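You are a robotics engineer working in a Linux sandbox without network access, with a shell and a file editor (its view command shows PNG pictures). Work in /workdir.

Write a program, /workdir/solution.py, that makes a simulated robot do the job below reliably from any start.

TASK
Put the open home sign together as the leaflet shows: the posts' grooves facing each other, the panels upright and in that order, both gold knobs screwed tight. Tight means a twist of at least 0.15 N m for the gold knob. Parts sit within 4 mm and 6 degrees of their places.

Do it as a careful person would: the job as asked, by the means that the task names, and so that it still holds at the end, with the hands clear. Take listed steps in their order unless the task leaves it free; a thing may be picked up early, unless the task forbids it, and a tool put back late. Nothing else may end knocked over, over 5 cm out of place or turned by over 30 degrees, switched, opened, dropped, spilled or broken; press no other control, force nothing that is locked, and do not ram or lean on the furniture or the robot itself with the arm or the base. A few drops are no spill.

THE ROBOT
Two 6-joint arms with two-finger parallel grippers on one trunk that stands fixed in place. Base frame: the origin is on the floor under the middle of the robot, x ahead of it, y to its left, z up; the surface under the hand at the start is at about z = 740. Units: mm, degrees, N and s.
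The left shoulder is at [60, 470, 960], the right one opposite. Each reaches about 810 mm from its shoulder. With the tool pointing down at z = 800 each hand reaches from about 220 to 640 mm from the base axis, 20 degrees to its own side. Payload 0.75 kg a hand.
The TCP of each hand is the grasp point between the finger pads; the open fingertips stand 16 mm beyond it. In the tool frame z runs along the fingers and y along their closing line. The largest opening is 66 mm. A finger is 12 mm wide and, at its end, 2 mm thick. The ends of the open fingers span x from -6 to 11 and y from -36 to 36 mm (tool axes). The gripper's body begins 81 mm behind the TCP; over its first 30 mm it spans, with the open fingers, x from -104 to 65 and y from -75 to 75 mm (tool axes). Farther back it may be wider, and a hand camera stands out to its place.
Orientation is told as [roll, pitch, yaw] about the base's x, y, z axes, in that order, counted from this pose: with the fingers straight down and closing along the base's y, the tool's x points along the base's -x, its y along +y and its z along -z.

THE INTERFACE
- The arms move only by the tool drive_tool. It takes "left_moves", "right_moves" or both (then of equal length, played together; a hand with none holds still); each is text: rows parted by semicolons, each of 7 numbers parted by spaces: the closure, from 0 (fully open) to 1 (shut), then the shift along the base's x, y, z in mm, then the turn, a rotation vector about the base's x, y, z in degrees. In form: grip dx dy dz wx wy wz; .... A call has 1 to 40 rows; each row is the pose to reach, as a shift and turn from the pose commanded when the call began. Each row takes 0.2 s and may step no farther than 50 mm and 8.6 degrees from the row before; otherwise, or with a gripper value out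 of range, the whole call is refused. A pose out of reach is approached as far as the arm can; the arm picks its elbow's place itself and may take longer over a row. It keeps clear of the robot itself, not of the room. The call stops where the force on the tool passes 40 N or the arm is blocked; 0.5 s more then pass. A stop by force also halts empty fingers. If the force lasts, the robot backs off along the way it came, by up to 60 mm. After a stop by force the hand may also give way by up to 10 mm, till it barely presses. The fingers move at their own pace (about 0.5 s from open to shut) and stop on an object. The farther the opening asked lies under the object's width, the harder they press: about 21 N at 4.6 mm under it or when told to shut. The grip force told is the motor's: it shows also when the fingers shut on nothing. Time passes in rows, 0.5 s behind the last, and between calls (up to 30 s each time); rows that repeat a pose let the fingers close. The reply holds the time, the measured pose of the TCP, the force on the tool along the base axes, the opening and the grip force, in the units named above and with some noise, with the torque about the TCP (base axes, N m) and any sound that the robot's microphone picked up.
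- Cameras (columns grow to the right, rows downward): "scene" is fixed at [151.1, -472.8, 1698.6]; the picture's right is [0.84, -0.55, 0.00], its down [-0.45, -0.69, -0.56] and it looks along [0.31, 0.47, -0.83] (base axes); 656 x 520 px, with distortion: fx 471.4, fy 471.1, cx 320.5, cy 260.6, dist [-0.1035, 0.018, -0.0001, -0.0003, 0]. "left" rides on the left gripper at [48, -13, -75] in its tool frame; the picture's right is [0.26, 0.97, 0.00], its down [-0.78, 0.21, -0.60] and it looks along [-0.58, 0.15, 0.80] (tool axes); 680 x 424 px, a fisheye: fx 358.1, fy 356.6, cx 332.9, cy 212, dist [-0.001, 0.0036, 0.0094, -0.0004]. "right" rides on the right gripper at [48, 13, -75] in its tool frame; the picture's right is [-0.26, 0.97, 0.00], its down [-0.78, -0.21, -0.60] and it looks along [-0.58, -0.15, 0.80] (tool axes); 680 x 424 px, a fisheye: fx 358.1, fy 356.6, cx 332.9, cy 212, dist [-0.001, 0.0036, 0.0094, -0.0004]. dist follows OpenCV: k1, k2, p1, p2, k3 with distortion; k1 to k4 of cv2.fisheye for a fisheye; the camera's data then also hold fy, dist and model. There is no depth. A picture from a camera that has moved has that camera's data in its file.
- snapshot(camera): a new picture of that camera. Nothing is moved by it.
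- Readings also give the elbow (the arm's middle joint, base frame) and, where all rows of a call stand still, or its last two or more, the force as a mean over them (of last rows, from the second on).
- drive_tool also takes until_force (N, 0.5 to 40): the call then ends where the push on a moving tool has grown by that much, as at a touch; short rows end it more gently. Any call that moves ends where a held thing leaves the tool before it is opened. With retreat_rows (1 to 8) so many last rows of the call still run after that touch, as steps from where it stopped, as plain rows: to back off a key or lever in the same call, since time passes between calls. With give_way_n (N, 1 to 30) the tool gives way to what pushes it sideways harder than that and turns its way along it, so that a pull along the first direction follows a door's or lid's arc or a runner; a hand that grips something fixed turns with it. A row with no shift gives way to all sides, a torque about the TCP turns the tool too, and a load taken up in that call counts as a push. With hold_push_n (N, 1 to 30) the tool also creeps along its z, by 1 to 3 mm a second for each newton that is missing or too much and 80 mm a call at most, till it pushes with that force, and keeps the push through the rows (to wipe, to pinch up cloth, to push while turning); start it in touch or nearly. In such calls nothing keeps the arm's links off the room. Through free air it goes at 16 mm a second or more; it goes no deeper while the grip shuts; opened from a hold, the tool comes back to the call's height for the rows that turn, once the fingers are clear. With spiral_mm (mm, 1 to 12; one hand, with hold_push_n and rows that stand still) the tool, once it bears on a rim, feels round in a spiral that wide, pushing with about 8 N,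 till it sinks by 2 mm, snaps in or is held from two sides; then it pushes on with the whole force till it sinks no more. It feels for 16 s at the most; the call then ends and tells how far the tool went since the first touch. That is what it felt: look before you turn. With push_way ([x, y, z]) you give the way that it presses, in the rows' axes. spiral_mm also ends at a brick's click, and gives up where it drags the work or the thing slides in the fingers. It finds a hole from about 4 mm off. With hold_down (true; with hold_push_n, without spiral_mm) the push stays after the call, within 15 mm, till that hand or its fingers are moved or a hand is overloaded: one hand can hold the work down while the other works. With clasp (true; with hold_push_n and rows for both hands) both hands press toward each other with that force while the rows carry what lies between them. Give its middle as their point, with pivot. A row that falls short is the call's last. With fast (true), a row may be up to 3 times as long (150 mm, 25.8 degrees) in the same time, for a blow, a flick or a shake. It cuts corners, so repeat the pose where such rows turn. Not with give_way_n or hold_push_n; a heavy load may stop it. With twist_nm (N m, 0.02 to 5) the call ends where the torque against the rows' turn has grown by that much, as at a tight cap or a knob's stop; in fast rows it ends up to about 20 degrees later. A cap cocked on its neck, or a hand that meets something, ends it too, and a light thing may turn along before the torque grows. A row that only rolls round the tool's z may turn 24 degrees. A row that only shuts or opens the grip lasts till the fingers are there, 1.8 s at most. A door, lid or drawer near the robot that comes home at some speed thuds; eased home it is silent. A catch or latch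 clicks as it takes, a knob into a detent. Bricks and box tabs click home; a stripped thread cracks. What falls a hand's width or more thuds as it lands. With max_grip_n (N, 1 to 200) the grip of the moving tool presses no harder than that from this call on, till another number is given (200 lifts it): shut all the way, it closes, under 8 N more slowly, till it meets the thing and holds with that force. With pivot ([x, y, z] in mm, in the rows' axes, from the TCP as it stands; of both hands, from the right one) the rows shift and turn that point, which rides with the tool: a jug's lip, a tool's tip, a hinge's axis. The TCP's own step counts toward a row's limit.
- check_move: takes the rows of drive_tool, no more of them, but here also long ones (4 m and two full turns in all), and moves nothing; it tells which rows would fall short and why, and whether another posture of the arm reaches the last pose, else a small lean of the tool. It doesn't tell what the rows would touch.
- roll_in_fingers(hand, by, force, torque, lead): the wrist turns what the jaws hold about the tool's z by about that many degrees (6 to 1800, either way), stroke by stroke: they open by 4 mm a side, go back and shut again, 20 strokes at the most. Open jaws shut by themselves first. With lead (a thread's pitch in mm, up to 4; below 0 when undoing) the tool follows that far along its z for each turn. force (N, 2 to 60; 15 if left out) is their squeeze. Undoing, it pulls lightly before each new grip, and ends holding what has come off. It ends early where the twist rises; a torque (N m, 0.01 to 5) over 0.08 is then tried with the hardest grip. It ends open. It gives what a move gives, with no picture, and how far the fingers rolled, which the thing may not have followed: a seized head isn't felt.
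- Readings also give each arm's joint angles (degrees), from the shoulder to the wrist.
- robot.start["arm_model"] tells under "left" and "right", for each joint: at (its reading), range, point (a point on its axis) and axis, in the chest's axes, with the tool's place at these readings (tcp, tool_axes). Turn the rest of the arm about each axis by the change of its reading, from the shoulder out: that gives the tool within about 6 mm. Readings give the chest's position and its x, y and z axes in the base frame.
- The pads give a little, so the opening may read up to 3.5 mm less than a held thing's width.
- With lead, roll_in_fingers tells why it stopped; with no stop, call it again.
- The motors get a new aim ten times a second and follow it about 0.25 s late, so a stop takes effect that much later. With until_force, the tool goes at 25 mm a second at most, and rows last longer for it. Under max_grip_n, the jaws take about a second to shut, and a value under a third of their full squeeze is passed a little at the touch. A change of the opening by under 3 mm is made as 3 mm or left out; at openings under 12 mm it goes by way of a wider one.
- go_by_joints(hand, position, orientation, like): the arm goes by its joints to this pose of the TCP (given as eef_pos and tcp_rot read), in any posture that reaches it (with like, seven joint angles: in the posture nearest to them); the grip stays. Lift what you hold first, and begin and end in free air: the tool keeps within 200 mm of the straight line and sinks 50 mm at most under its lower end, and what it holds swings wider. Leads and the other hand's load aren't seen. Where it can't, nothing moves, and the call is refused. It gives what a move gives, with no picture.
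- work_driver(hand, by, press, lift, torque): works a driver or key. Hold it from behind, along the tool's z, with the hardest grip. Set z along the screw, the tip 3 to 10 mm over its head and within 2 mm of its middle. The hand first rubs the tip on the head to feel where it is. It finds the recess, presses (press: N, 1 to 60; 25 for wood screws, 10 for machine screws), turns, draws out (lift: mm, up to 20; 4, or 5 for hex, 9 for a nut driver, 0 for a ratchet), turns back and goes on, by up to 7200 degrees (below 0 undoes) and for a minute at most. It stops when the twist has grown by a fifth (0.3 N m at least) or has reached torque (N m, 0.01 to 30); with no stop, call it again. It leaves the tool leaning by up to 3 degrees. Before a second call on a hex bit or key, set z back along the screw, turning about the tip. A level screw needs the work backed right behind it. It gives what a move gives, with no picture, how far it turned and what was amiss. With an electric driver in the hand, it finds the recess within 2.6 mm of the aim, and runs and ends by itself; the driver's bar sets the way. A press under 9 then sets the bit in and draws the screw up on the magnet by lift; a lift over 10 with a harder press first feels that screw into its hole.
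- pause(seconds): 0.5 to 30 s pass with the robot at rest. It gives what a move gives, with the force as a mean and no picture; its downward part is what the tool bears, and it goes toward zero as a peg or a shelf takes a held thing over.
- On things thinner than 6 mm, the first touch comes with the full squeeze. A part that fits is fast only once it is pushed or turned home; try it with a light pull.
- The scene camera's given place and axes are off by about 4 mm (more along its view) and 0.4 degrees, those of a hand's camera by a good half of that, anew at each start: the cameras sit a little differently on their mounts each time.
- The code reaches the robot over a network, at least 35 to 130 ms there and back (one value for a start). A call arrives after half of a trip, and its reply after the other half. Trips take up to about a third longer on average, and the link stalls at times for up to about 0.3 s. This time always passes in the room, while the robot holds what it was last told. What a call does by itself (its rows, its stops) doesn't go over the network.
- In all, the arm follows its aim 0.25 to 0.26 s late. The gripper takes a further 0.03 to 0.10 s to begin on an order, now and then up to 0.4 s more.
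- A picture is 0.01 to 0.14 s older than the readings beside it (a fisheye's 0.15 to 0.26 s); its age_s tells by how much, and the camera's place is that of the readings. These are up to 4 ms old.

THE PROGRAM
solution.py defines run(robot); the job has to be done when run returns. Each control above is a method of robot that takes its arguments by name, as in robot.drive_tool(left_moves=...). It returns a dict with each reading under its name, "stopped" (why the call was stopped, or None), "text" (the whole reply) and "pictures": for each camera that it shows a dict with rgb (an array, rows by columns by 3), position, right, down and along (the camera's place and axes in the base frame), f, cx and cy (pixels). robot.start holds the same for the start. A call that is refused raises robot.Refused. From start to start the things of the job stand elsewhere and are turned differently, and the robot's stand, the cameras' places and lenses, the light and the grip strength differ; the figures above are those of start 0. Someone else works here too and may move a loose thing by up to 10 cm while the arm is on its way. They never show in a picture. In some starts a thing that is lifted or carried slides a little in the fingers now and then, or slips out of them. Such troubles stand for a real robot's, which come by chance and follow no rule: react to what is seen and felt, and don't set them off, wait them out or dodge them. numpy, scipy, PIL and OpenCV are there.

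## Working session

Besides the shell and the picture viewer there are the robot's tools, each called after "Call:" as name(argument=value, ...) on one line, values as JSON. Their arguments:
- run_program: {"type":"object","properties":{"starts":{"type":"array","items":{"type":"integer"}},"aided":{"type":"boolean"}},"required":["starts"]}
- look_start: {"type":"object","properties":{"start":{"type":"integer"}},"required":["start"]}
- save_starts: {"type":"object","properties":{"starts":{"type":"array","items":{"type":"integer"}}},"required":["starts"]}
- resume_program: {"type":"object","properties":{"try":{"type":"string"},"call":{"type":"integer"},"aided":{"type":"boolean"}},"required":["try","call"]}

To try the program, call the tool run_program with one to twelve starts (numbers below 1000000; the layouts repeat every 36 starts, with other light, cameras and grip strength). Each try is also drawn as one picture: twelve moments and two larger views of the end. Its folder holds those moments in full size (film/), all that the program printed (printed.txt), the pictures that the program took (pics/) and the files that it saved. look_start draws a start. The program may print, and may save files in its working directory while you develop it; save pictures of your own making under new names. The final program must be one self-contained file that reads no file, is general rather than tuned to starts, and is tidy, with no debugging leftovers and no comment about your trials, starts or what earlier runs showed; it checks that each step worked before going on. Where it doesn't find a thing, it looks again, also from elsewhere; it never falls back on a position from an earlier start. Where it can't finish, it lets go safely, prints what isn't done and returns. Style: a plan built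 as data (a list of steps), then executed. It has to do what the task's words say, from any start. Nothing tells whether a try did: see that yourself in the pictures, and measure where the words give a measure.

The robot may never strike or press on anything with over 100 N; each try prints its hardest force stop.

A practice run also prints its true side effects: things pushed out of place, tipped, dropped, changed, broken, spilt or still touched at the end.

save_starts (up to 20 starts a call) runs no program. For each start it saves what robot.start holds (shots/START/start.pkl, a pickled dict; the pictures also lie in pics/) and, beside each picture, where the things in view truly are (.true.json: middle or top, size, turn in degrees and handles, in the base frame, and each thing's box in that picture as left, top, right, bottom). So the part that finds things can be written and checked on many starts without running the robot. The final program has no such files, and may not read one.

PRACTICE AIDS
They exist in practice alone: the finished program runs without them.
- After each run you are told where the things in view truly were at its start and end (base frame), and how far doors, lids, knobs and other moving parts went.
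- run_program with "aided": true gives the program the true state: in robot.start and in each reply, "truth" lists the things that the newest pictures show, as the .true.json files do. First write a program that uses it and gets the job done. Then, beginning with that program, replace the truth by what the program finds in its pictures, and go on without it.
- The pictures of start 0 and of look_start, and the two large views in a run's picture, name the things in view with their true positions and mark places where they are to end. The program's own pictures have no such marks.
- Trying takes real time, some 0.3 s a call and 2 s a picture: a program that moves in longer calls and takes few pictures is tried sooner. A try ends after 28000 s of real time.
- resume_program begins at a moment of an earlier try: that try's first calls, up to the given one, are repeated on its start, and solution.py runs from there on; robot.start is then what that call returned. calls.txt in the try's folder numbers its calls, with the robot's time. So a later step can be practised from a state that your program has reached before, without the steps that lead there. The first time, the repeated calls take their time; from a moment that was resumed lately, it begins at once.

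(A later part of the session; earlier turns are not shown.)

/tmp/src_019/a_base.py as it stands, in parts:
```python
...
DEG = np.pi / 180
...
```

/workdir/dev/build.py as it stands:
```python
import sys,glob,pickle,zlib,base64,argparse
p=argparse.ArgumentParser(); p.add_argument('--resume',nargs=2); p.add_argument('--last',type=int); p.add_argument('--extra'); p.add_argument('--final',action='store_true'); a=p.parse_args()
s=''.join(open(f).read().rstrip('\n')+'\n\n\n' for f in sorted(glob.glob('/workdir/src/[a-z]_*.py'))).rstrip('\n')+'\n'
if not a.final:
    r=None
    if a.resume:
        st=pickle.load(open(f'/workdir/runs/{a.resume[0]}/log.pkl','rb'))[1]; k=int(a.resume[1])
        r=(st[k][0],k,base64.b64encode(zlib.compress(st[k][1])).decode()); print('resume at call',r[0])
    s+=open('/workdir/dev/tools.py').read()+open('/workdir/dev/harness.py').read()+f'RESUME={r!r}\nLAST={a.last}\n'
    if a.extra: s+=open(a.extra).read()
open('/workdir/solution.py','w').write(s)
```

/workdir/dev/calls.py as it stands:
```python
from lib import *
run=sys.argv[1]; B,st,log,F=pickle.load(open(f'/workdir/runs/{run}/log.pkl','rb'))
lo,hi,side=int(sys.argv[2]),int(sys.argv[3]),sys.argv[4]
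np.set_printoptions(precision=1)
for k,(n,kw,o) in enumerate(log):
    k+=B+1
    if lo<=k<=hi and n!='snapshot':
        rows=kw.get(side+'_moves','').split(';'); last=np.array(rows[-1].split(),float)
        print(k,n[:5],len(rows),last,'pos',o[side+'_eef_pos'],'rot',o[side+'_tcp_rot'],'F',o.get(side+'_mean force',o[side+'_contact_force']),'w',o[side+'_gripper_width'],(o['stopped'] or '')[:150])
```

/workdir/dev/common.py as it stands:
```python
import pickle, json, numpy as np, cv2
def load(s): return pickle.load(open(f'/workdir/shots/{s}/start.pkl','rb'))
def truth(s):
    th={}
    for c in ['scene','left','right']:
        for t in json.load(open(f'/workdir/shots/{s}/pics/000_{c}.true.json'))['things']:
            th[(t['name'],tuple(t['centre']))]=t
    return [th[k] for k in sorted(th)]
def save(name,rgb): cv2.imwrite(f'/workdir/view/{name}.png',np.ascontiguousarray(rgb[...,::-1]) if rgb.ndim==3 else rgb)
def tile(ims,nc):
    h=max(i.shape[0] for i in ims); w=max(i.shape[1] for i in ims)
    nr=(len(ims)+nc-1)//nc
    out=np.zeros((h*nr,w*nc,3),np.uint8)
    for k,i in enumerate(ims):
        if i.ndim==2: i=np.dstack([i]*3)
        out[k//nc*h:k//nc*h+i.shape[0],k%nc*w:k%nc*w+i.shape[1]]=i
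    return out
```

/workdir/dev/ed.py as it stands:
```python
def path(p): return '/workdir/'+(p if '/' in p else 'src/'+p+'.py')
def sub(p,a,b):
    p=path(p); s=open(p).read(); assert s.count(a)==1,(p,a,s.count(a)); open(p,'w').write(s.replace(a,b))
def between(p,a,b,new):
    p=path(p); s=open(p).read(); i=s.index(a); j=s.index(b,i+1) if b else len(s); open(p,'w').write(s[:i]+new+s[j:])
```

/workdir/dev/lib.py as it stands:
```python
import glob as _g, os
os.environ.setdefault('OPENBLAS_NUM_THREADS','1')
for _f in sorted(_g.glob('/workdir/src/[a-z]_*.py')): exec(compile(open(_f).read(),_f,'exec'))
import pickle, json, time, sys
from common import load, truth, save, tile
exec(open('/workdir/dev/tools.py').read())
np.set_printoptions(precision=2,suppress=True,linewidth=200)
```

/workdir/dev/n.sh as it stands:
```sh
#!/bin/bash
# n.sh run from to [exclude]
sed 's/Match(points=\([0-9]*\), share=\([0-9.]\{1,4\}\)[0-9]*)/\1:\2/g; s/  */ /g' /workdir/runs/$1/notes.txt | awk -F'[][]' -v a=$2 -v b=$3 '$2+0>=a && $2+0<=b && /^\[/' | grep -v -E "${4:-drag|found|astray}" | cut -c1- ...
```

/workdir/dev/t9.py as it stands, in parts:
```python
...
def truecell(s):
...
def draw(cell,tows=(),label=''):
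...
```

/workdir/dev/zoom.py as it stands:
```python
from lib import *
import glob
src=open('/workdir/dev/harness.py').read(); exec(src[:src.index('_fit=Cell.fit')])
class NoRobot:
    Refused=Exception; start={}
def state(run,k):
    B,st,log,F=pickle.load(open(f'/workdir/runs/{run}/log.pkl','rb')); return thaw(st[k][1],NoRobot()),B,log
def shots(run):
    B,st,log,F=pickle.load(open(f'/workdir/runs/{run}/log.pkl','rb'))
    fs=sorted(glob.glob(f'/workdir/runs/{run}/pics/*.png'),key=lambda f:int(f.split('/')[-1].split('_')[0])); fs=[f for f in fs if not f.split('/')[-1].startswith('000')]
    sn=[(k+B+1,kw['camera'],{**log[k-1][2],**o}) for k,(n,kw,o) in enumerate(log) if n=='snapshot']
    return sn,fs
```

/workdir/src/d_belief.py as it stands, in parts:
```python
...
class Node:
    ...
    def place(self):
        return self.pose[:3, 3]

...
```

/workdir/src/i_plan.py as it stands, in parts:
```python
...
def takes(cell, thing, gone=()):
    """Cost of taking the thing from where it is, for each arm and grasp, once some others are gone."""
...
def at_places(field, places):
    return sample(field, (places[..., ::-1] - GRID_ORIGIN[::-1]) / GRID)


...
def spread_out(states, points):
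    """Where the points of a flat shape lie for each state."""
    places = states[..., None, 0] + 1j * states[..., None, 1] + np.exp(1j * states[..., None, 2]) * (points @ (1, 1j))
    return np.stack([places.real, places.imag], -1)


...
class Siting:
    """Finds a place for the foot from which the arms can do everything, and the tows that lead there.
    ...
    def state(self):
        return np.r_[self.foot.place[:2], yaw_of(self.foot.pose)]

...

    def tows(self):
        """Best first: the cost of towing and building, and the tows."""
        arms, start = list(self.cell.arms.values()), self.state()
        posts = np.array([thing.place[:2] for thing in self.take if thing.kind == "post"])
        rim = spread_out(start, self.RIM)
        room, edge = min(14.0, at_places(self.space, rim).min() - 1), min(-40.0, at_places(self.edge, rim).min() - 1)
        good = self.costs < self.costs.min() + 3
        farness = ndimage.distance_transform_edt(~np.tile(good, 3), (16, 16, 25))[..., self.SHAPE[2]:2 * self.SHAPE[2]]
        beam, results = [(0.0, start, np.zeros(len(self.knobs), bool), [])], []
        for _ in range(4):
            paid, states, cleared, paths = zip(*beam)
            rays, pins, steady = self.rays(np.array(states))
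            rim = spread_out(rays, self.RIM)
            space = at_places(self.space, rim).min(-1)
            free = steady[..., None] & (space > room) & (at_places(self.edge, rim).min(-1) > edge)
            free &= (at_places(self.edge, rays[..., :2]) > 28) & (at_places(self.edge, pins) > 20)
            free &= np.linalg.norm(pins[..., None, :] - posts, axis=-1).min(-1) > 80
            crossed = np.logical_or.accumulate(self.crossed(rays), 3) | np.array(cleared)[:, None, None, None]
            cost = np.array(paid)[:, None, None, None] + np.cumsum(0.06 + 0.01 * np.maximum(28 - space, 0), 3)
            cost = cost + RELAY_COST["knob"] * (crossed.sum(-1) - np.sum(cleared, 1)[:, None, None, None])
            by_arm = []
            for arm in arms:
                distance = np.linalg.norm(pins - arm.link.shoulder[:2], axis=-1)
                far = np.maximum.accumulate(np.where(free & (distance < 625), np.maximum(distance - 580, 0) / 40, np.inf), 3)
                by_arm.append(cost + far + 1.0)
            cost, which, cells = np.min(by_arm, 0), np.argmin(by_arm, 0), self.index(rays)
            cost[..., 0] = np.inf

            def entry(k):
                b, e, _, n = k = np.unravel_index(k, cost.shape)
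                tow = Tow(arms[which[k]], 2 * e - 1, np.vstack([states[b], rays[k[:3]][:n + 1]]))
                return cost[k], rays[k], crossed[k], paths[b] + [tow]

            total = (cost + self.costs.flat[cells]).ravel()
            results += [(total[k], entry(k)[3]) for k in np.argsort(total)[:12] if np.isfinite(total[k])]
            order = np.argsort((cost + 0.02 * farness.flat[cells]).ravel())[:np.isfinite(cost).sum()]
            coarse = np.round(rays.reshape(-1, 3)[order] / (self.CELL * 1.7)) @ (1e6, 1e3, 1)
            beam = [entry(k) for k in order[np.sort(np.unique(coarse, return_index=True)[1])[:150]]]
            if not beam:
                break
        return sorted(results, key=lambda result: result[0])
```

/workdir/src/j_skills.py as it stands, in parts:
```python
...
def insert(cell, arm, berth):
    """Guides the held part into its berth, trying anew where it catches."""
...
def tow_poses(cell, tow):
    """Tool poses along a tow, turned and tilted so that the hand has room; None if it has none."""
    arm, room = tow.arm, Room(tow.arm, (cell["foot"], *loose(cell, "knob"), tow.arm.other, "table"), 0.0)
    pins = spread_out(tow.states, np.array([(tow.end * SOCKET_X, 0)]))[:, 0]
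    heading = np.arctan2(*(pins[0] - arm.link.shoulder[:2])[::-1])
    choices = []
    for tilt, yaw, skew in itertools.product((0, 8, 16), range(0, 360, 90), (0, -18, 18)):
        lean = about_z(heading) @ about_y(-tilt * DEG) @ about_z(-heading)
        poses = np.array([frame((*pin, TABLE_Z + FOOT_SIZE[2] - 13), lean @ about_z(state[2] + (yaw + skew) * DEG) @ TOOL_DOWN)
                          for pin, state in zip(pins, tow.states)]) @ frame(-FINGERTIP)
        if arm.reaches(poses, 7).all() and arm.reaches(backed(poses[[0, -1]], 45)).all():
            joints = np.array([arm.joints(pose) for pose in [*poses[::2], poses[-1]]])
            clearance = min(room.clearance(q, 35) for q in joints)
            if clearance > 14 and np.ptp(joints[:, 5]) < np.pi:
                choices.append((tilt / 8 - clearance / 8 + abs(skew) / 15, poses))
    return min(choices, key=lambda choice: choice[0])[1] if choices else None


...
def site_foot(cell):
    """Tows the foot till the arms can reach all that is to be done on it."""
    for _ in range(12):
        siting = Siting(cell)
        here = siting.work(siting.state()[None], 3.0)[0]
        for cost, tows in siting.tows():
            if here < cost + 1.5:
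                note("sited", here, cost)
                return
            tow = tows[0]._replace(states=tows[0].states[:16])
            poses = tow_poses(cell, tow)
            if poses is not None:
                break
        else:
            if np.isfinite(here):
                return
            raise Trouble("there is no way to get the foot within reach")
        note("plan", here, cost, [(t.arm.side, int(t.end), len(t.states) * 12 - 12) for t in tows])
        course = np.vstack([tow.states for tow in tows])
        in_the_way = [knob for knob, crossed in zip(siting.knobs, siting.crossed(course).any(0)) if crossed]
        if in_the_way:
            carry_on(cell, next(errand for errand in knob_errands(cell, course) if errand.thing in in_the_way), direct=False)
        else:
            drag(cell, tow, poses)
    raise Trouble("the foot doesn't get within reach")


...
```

```bash
cd /workdir/dev; cat > t23.py <<'E'
from t9 import *
cell=truecell(25); S=Siting(cell)
print([ (k.place[:2],takes(cell,k).min(1)) for k in S.knobs], S.state()/(1,1,DEG))
rim=spread_out(S.state(),S.RIM); print(at_places(S.space,rim).min())
rays,pins,steady=S.rays(S.state()[None]); rim=spread_out(rays,S.RIM); sp=at_places(S.space,rim).min(-1)
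room=min(14,at_places(S.space,spread_out(S.state(),S.RIM)).min()-1)
for e in (0,1): print([int(np.argmin(np.r_[sp[0,e,w]>room,False])) if steady[0,e,w] else -1 for w in range(24)], pins[0,e,0,0])
save('s',cv2.resize(draw(cell),None,fx=2,fy=2))
E
python t23.py
```

```text
[(array([510., -56.]), array([1.8 , 0.47])), (array([409.,  59.]), array([0.  , 0.45]))] [607.  57. 173.]
16.875
[1, 1, 1, 1, 2, 3, 2, 2, -1, -1, -1, -1, -1, -1, -1, -1, 12, 13, 18, 3, 1, 1, 1, 1] [718.25  44.81]
[-1, -1, -1, -1, 0, 0, 0, 0, 0, 0, 0, 1, 22, 22, 22, 22, 14, 10, 9, 7, -1, -1, -1, -1] [519.75  69.19]
```

```bash
cd /workdir && cat > /tmp/e3.py <<'E'
import sys; sys.path.insert(0,'/workdir/dev')
from ed import *
sub('i_plan','room, edge = min(14.0, at','room, edge = min(6.0, at')
sub('i_plan','np.cumsum(0.06 + 0.01 * np.maximum(28 - space, 0), 3)','np.cumsum(0.06 + 0.01 * np.maximum(28 - space, 0) + 0.06 * np.maximum(14 - space, 0), 3)')
sub('i_plan','for _ in range(4):\n            paid','for count in range(1, 8):\n            paid')
sub('i_plan','''            if not beam:
''','''            if not beam or (results and count >= 4):
''')
E
python /tmp/e3.py; cd dev; python t9.py 19 25 3 0 17 18 | tr -d "'"; python - <<'E'
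from common import *
save('s',tile([pickle.load(open(f'/tmp/plan{s}.pkl','rb')) for s in (19,25,3,0,17,18)],3))
E
```

```text
19 edge 360 0+0s here inf best 13.5 feasible 3 plan 25.4 [(l, -1, 168), (l, -1, 60), (l, 1, 120), (l, -1, 24)] 0
25 edge 362 0+1s here inf best 16.5 feasible 10 None  None
3 edge 320 2+1s here inf best 4.1 feasible 407 plan 13.2 [(l, -1, 72), (r, -1, 264), (r, 1, 180), (l, 1, 72)] 0
0 edge 264 2+1s here inf best 2.7 feasible 274 plan 13.6 [(l, 1, 96), (r, -1, 108), (l, 1, 120), (r, -1, 72)] 0
17 edge 310 1+1s here inf best 5.6 feasible 334 plan 12.5 [(r, 1, 156), (r, -1, 132), (l, -1, 48), (r, 1, 24)] 0
18 edge 262 4+1s here inf best 4.3 feasible 919 plan 13.6 [(r, -1, 144), (r, 1, 144)] 0
```

View /workdir/view/s.png

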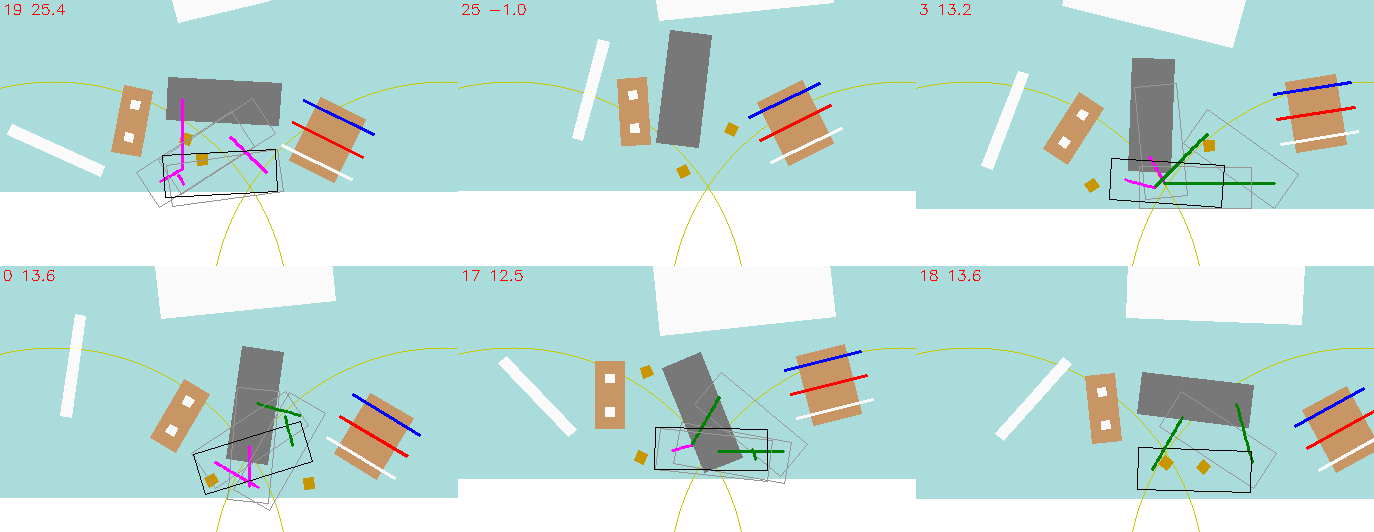

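```bash
cd /workdir && for L in 640 665; do sed -i -E "s/\(distance < 6[0-9]+\)/(distance < $L)/" src/i_plan.py; (cd dev; python t9.py 19 25 | tr -d "'"); done; cd dev; python - <<'E'
from common import *
save('s',cv2.resize(tile([pickle.load(open(f'/tmp/plan{s}.pkl','rb')) for s in (19,25)],2),None,fx=1.4,fy=1.4))
E
```

```text
19 edge 360 0+0s here inf best 13.5 feasible 3 plan 25.4 [(l, -1, 168), (l, -1, 60), (l, 1, 120), (l, -1, 24)] 0
25 edge 362 0+1s here inf best 16.5 feasible 10 None  None
19 edge 360 0+1s here inf best 13.5 feasible 3 plan 25.3 [(l, -1, 96), (l, -1, 72), (l, 1, 108), (r, 1, 24)] 0
25 edge 362 0+1s here inf best 16.5 feasible 10 plan 43.2 [(l, 1, 120), (l, -1, 24), (l, 1, 48), (r, 1, 120), (l, -1, 36), (r, 1, 36), (l, -1, 132)] 0
```

```bash
cd /workdir && cat > /tmp/e4.py <<'E'
import sys; sys.path.insert(0,'/workdir/dev')
from ed import *
sub('i_plan','np.maximum(distance - 580, 0) / 40, np.inf)','np.square(np.maximum(distance - 580, 0) / 35), np.inf)')
sub('j_skills','itertools.product((0, 8, 16), range(0, 360, 90), (0, -18, 18))','itertools.product((0, 8, 16, 23), range(0, 360, 90), (0, -18, 18))')
sub('j_skills','choices.append((tilt / 8 - clearance','choices.append(((tilt / 10) ** 2 - clearance')
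sub('j_skills','''    for _ in range(12):
        siting''','''    for _ in range(20):
        siting''')
E
python /tmp/e4.py; python dev/build.py --last 3
```

```text
(no output)
```

Call:
run_program(starts=[2,25], aided=true)

```text
start 2: the program ran to its end; ended at 214 s after 98 calls; force stops 0; side effects: none; picture: runs/022_start2/film.png
truly, at the start (base frame, mm): black sign foot middle [458.0, -50.0, 752.0], turned 11.0 degrees; white grooved post middle [375.0, 92.0, 833.0], turned -98.0 degrees; white grooved post middle [455.0, 82.0, 833.0], turned -98.0 degrees; white times panel middle [437.0, -397.0, 764.0], turned -106.0 degrees; blue sale panel middle [553.0, -430.0, 782.0], turned -106.0 degrees; red open home panel middle [495.0, -413.0, 766.0], turned -106.0 degrees; white top rail middle [594.0, 179.0, 746.0], turned -103.0 degrees; gold knob middle [475.0, -207.0, 754.0], turned 120.0 degrees; gold knob middle [363.0, -213.0, 754.0], turned -45.0 degrees; post block middle [415.0, 87.0, 754.0], turned -98.0 degrees; panel stand middle [495.0, -413.0, 749.0], turned -106.0 degrees
truly, at the end (base frame, mm): black sign foot middle [386.0, -53.0, 752.0], turned -28.0 degrees; white grooved post middle [375.0, 92.0, 833.0], turned -98.0 degrees; white grooved post middle [455.0, 82.0, 833.0], turned -98.0 degrees; white times panel middle [437.0, -397.0, 764.0], turned -106.0 degrees; blue sale panel middle [553.0, -430.0, 782.0], turned -106.0 degrees; red open home panel middle [495.0, -413.0, 766.0], turned -106.0 degrees; white top rail middle [594.0, 179.0, 746.0], turned -103.0 degrees; gold knob middle [475.0, -207.0, 754.0], turned 120.0 degrees; gold knob middle [363.0, -213.0, 754.0], turned -45.0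 degrees; post block middle [415.0, 87.0, 754.0], turned -98.0 degrees; panel stand middle [495.0, -413.0, 749.0], turned -106.0 degrees
ALL DONE | caught 0 moved 0 calls 98 tows 3 trouble 0

start 25: the program ran to its end; ended at 400 s after 194 calls; force stops 0; side effects: none; picture: runs/022_start25/film.png
truly, at the start (base frame, mm): black sign foot middle [607.0, 57.0, 752.0], turned 173.0 degrees; white grooved post middle [512.0, 176.0, 833.0], turned -87.0 degrees; white grooved post middle [592.0, 180.0, 833.0], turned -87.0 degrees; white times panel middle [471.0, -236.0, 764.0], turned -64.0 degrees; blue sale panel middle [579.0, -184.0, 782.0], turned -64.0 degrees; red open home panel middle [525.0, -210.0, 766.0], turned -64.0 degrees; white top rail middle [604.0, 281.0, 746.0], turned -15.0 degrees; gold knob middle [510.0, -56.0, 754.0], turned -29.0 degrees; gold knob middle [409.0, 59.0, 754.0], turned 121.0 degrees; post block middle [552.0, 178.0, 754.0], turned -87.0 degrees; panel stand middle [525.0, -210.0, 749.0], turned -64.0 degrees
truly, at the end (base frame, mm): black sign foot middle [484.0, 58.0, 752.0], turned 172.0 degrees; white grooved post middle [512.0, 176.0, 833.0], turned -87.0 degrees; white grooved post middle [592.0, 180.0, 833.0], turned -87.0 degrees; white times panel middle [471.0, -236.0, 764.0], turned -64.0 degrees; blue sale panel middle [579.0, -184.0, 782.0], turned -64.0 degrees; red open home panel middle [525.0, -210.0, 766.0], turned -64.0 degrees; white top rail middle [604.0, 281.0, 746.0], turned -15.0 degrees; gold knob middle [576.0, -392.0, 754.0], turned -26.0 degrees; gold knob middle [614.0, 415.0, 754.0], turned 119.0 degrees; post block middle [552.0, 178.0, 754.0], turned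 -87.0 degrees; panel stand middle [525.0, -210.0, 749.0], turned -64.0 degrees
GAVE UP at 1 | caught 0 moved 0 calls 194 tows 4 trouble 5
```

```bash
cd /workdir && dev/n.sh 022_start2 0 200 " err |drag|view|aimed" | cut -c1-200; dev/n.sh 022_start25 0 200 " err |view|aimed|jolted" | cut -c1-170; python dev/calls.py 022_start2 50 62 right | cut -c1-150
```

```text
[0] STEP 0 find the parts
[4] found leaflet 0.88 False
[4] found stand 0.59 False
[4] found block 0.79 False
[4] found foot 0.80 False
[4] found rail 0.97 False
[4] found first knob 0.95 False
[4] found second knob 0.95 False
[15] jolted block 50:0.56 48:0.83 [-0.8 -2.1 -0. 0. 0. 0.6]
[37] stas 4.3,5.5,0.6/0 | blob 0.0,7.1,0.2/1 | foof 0.9,6.9,-0.2/0 | rair 0.0,8.5,0.0/-0 | firk 2.5,6.5,0.5/0 | seck 2.0,6.1,0.4/0 | firp 0.1,7.1,0.9/1 | secp -0.3,7.0,0.
[37] cpu 18 t 95
[37] STEP 1 set the foot within reach
[37] plan inf 13.26 [('right', 1, 72), ('right', -1, 96), ('right', 1, 72)]
[40] jolted block 45:0.77 44:1.0 [ 0. 0.6 0. -0. -0. -0.1]
[44] seated [ 0.1 -0.6 0.4]
[56] astray right [block] seen 4
[56] towed [ 458.9 -43.1 -169. ] [ 387.7 -47.8 -171.7] [388. -48.9 740. ] -171.50
[56] plan inf 11.67 [('right', -1, 84), ('right', 1, 72)]
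[65] seated [ 1.9 -0.3 1.2]
[78] towed [ 388. -48.9 -171.5] [388.6 -99.7 169.3] [390.2 -96.8 740. ] 170.91
[78] plan 13.25 11.02 [('right', 1, 84)]
[82] astray right [second knob] seen 4
[82] astray right [second knob] seen 0
[86] seated [-0.4 -0.2 1. ]
[98] towed [390.2 -96.8 170.9] [380.5 -42.7 152.8] [386.3 -46.4 740. ] 152.90
[98] sited 7.76 9.55
[98] cpu 26 t 214
[98] STEP 2 lay the rail and the knobs ready
[98] cpu 2 t 214
[0] STEP 0 find the parts
[4] found leaflet 0.91 False
[4] found stand 0.42 False
[4] found block 0.71 False
[4] found foot 0.79 False
[4] found rail 0.72 False
[4] found first knob 0.98 False
[4] found second knob 0.97 False
[14] astray left [blue panel] seen 6
[36] stas 3.4,3.2,0.5/-0 | blob 1.2,3.5,0.2/0 | foof 1.0,4.0,-0.1/0 | rair 0.3,5.1,-0.0/1 | firk 0.9,2.5,0.4/0 | seck 1.8,2.7,0.5/0 | firp 1.1,3.4,0.7/1 | secp 1.0,4.0,0.
[36] cpu 18 t 91
[36] STEP 1 set the foot within reach
[36] plan inf 43.14 [('left', -1, 132), ('right', -1, 144), ('left', 1, 72), ('right', -1, 24), ('left', 1, 120), ('right', -1, 24)]
[36] move first knob 2.00 left arm False tilt 0.00 [ 0. 0. 17.5] [610. 420. 740.]
[46] gripped first knob 22.40 0.95
[64] plan inf 39.75 [('left', -1, 132), ('right', -1, 144), ('left', 1, 72), ('right', -1, 24), ('left', 1, 120), ('right', -1, 24)]
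[64] move second knob 3.10 right arm False tilt 30.00 [ 0.8 0. 20.9] [ 580. -390. 740.]
[68] astray right [stand] seen 5
[76] gripped second knob 22.00 0.41
[79] astray right [stand] seen 3
[93] plan inf 36.85 [('left', -1, 132), ('right', -1, 144), ('left', 1, 72), ('right', -1, 24), ('left', 1, 120), ('right', -1, 24)]
[102] seated [ 1.9 -0.6 0.5]
[103] drag -1.71 [-1.2 4.6 -0.4] [-10.7 -6.6 -0.1]
[104] drag 3.90 [-1.6 5.9 2.2] [-20.2 -15.5 -2.3]
[105] drag 8.49 [-1.2 4.3 4.1] [-28.1 -22.3 -6.4]
[106] drag 15.08 [ 0.9 -3.5 4.8] [-29.4 -18.9 -10.8]
[107] drag 30.73 [ 1. -3.5 5.3] [-29.4 -15.3 -11.3]
[108] drag 47.27 [ 0.4 -1.3 6.8] [-29.4 -14. -12.8]
[109] drag 63.26 [-0.2 0.7 8.8] [-35.7 -16.4 -14.9]
[110] drag 72.52 [-0.4 1.5 10.7] [-42. -19.7 -16.7]
[116] towed [607.6 61.3 -6.6] [527.1 50. -0.6] [537. 52.6 740. ] -0.54
[116] plan inf 39.70 [('left', -1, 24), ('left', -1, 36), ('right', -1, 132), ('left', 1, 60), ('right', -1, 24), ('left', 1, 108), ('right', -1, 24)]
[123] seated [-0.6 -0.4 1.3]
[124] drag 0.72 [ 0.4 -0.8 0.6] [-10.8 -5.1 -1.9]
[125] drag 4.05 [-1. 1.7 1.5] [-22. -13.8 -3.4]
[126] drag 6.03 [-0.7 1.1 2.1] [-28.9 -19.2 -5.4]
[127] drag 13.32 [ 0.4 -0.6 2.3] [-31.7 -20. -7.8]
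[133] towed [537. 52.6 -0.5] [516.2 45.2 2.1] [510.1 43.2 740. ] 2.78
[133] TROUBLE there is no way to get the foot within reach
[139] plan inf 42.58 [('left', -1, 60), ('left', 1, 36), ('right', -1, 108), ('left', 1, 192)]
[147] seated [-1.1 0.9 -1.2]
[148] drag -0.20 [ 2. -1.2 -1. ] [-5.9 -8.2 1. ]
[149] drag 5.98 [ 4.9 -2.9 1.3] [-16. -14.2 -1.3]
[150] drag 11.67 [ 6.6 -3.9 1.4] [-27.8 -19.1 -2.7]
[151] drag 17.45 [ 6.5 -3.8 2. ] [-40.9 -26.5 -4.7]
[152] drag 20.47 [-2.6 1.5 1.9] [-31.3 -16. -6.6]
[153] drag 50.40 [-0.1 0.1 1.9] [-32.3 -18. -7.9]
[159] towed [510.4 43. 2.8] [477.8 9.4 13.4] [479.4 12.4 740. ] 11.95
[159] TROUBLE there is no way to get the foot within reach
[165] TROUBLE there is no way to get the foot within reach
[169] TROUBLE there is no way to get the foot within reach
[173] plan inf 44.50 [('left', -1, 84), ('left', 1, 24), ('right', -1, 168), ('left', 1, 48), ('right', -1, 24), ('left', 1, 84), ('right', -1, 24)]
[181] seated [-0.3 1. -1.2]
[182] drag 0.96 [-3.4 0. -1.2] [3.7 5.8 1.2]
[183] drag 10.20 [-5.4 0. 2.9] [ 9.1 10.4 -2.9]
[184] drag 21.58 [-5.4 0. 5. ] [14.5 16.9 -7.9]
[185] drag 31.12 [-4.4 0. 6. ] [ 18.9 25.5 -12. ]
[186] drag 38.47 [-0.7 0. 5.7] [ 19.6 26.5 -11.7]
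[187] drag 53.47 [ 3.6 -0. 5.6] [ 16. 25.2 -11.6]
[188] drag 70.79 [ 5.9 -0. 6. ] [ 10.1 20.9 -12. ]
[194] towed [480. 11.8 12.1] [481.4 62.6 -7.1] [483.8 61.9 740. ] -7.37
[194] TROUBLE there is no way to get the foot within reach
50 drive 3 [  1.  -16.1  -1.8  -0.5   0.    0.1  -0.4] pos [289.9, -71.2, 766.1] rot [0.2, -1.2, 4.6] F [13.4, 10.7, -1.7] w 0.0 
51 drive 2 [ 1.  22.  -4.8  3.5  0.8 -1.1 -1.5] pos [289.9, -71.0, 766.1] rot [0.2, -1.2, 4.6] F [3.0, 5.7, -2.9] w 0.0 
52 drive 9 [ 1.  -1.5 -2.  44.6 -0.  -0.  -0. ] pos [288.1, -72.3, 809.0] rot [0.1, -1.1, 4.5] F [5.5, 10.3, -2.6] w 0.0 
53 drive 3 [0. 0. 0. 0. 0. 0. 0.] pos [287.8, -72.2, 808.9] rot [0.2, -1.0, 4.4] F [0.17, 0.99, 0.53] w 65.6 
54 drive 9 [  0.  -68.4  -7.5  95.7  -2.6  16.2  -5. ] pos [221.0, -79.1, 907.0] rot [-2.1, 14.7, -1.1] F [3.8, 5.6, -2.2] w 65.6 
55 pause 1 [] pos [220.8, -79.5, 907.2] rot [-2.2, 14.7, -1.1] F [-1.48, -1.64, -3.41] w 65.6 
57 drive 26 [  0.  201.5  33.9 -57.4  18.3 -11.7 144.4] pos [418.9, -44.4, 851.2] rot [-3.2, -1.9, 144.3] F [-11.2, -13.3, 0.5] w 65.6 
58 drive 11 [  0.   54.8  -7.3 -10.6  -2.   -8.5  41. ] pos [476.4, -52.8, 832.1] rot [-3.6, 5.6, -174.4] F [-4.0, -3.6, -2.4] w 65.6 
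59 pause 1 [] pos [476.4, -52.7, 832.2] rot [-3.6, 5.6, -174.4] F [-3.54, -3.63, -2.28] w 65.6 
61 drive 3 [1. 0. 0. 0. 0. 0. 0.] pos [476.7, -51.8, 833.5] rot [-3.9, 5.7, -174.5] F [5.02, 4.91, -0.39] w 0.0 
62 drive 9 [  1.    5.6   4.7 -44.6   0.1   0.    0. ] pos [480.1, -48.3, 789.4] rot [-3.8, 5.6, -174.4] F [-10.3, -10.3, -1.0] w 0.0 
```

```bash
cd /workdir && cat > /tmp/e5.py <<'E'
import sys; sys.path.insert(0,'/workdir/dev')
from ed import *
sub('i_plan','''    def tows(self):
        """Best first: the cost of towing and building, and the tows."""''','''    def tows(self, grain=1.7, width=150):
        """Best first: the cost of towing and building, and the tows. Where there are none, it searches more finely."""''')
sub('i_plan','beam, results = [(0.0, start, np.zeros(len(self.knobs), bool), [])], []','beam, results, visited = [(0.0, start, np.zeros(len(self.knobs), bool), [])], [], []')
sub('i_plan','for count in range(1, 8):','for count in range(1, 10):')
between('i_plan','            coarse = np.round(','            if not beam or','''            coarse = np.round(rays.reshape(-1, 3)[order] / (self.CELL * grain)) @ (1e6, 1e3, 1)
            cells, firsts = np.unique(coarse, return_index=True)
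            firsts = np.sort(firsts[~np.isin(cells, visited)])[:width]
            beam, visited = [entry(k) for k in order[firsts]], np.r_[visited, coarse[firsts]]
''')
sub('i_plan','''        return sorted(results, key=lambda result: result[0])''','''        return sorted(results, key=lambda result: result[0]) if results or grain < 1 else self.tows(0.5, 400)''')
E
python /tmp/e5.py; cd dev; cat > t24.py <<'E'
from zoom import *
from t9 import draw
ims=[]
for k in (1,'end'):
    cell,B,log=state('022_start25',k); t0=time.time()
    S=Siting(cell); R=S.tows(); print(np.isfinite(S.costs).sum(),time.time()-t0,[(round(c,1),[(t.arm.side[0],len(t.states)*12-12) for t in T]) for c,T in R[:1]])
    R=S.tows(.5,400); print(time.time()-t0,[(round(c,1),[(t.arm.side[0],len(t.states)*12-12) for t in T]) for c,T in R[:1]])
    ims.append(cv2.resize(draw(cell,R[0][1] if R else (),str(k)),None,fx=1.5,fy=1.5))
save('s',tile(ims,2))
E
python t24.py;  python t9.py 19 3 0 17 18 | tr -d "'"
```

```text
4 0.6021981239318848 [(np.float64(43.1), [('l', 132), ('r', 144), ('l', 72), ('r', 24), ('l', 120), ('r', 24)])]
4.335579872131348 [(np.float64(51.5), [('l', 120), ('l', 24), ('r', 108), ('l', 36), ('r', 24), ('r', 36), ('r', 60), ('l', 144)])]
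4 0.5384364128112793 [(np.float64(47.5), [('l', 24), ('l', 96), ('l', 36), ('r', 84), ('l', 132), ('r', 24)])]
4.507217168807983 [(np.float64(44.8), [('l', 72), ('r', 96), ('r', 72), ('l', 84), ('r', 120), ('l', 48), ('r', 24), ('r', 36), ('l', 132)])]
19 edge 360 0+1s here inf best 13.5 feasible 3 plan 25.3 [(l, -1, 168), (l, -1, 60), (l, 1, 120), (l, -1, 24)] 0
3 edge 320 2+1s here inf best 4.1 feasible 407 plan 13.1 [(l, -1, 72), (r, -1, 264), (r, 1, 180), (l, 1, 72)] 0
0 edge 264 1+1s here inf best 2.7 feasible 274 plan 13.6 [(r, 1, 180), (r, -1, 96), (l, -1, 72)] 0
17 edge 310 1+1s here inf best 5.6 feasible 334 plan 12.8 [(r, 1, 180), (r, -1, 120), (r, 1, 36), (l, -1, 96)] 0
18 edge 262 4+1s here inf best 4.3 feasible 919 plan 13.6 [(r, -1, 144), (r, 1, 144)] 0
```

View /workdir/view/s.png

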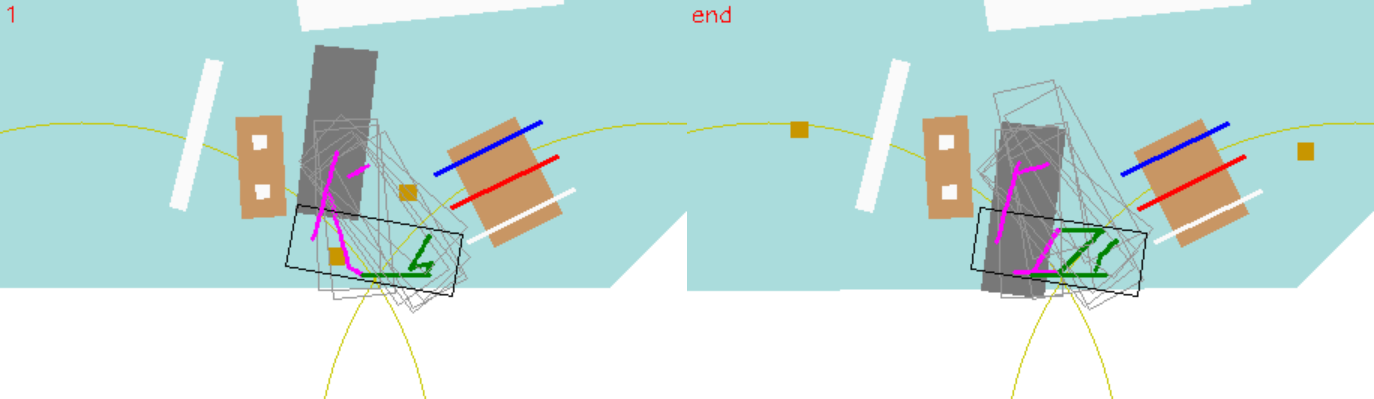

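```bash
cd /workdir && python dev/build.py
```

```text
(no output)
```

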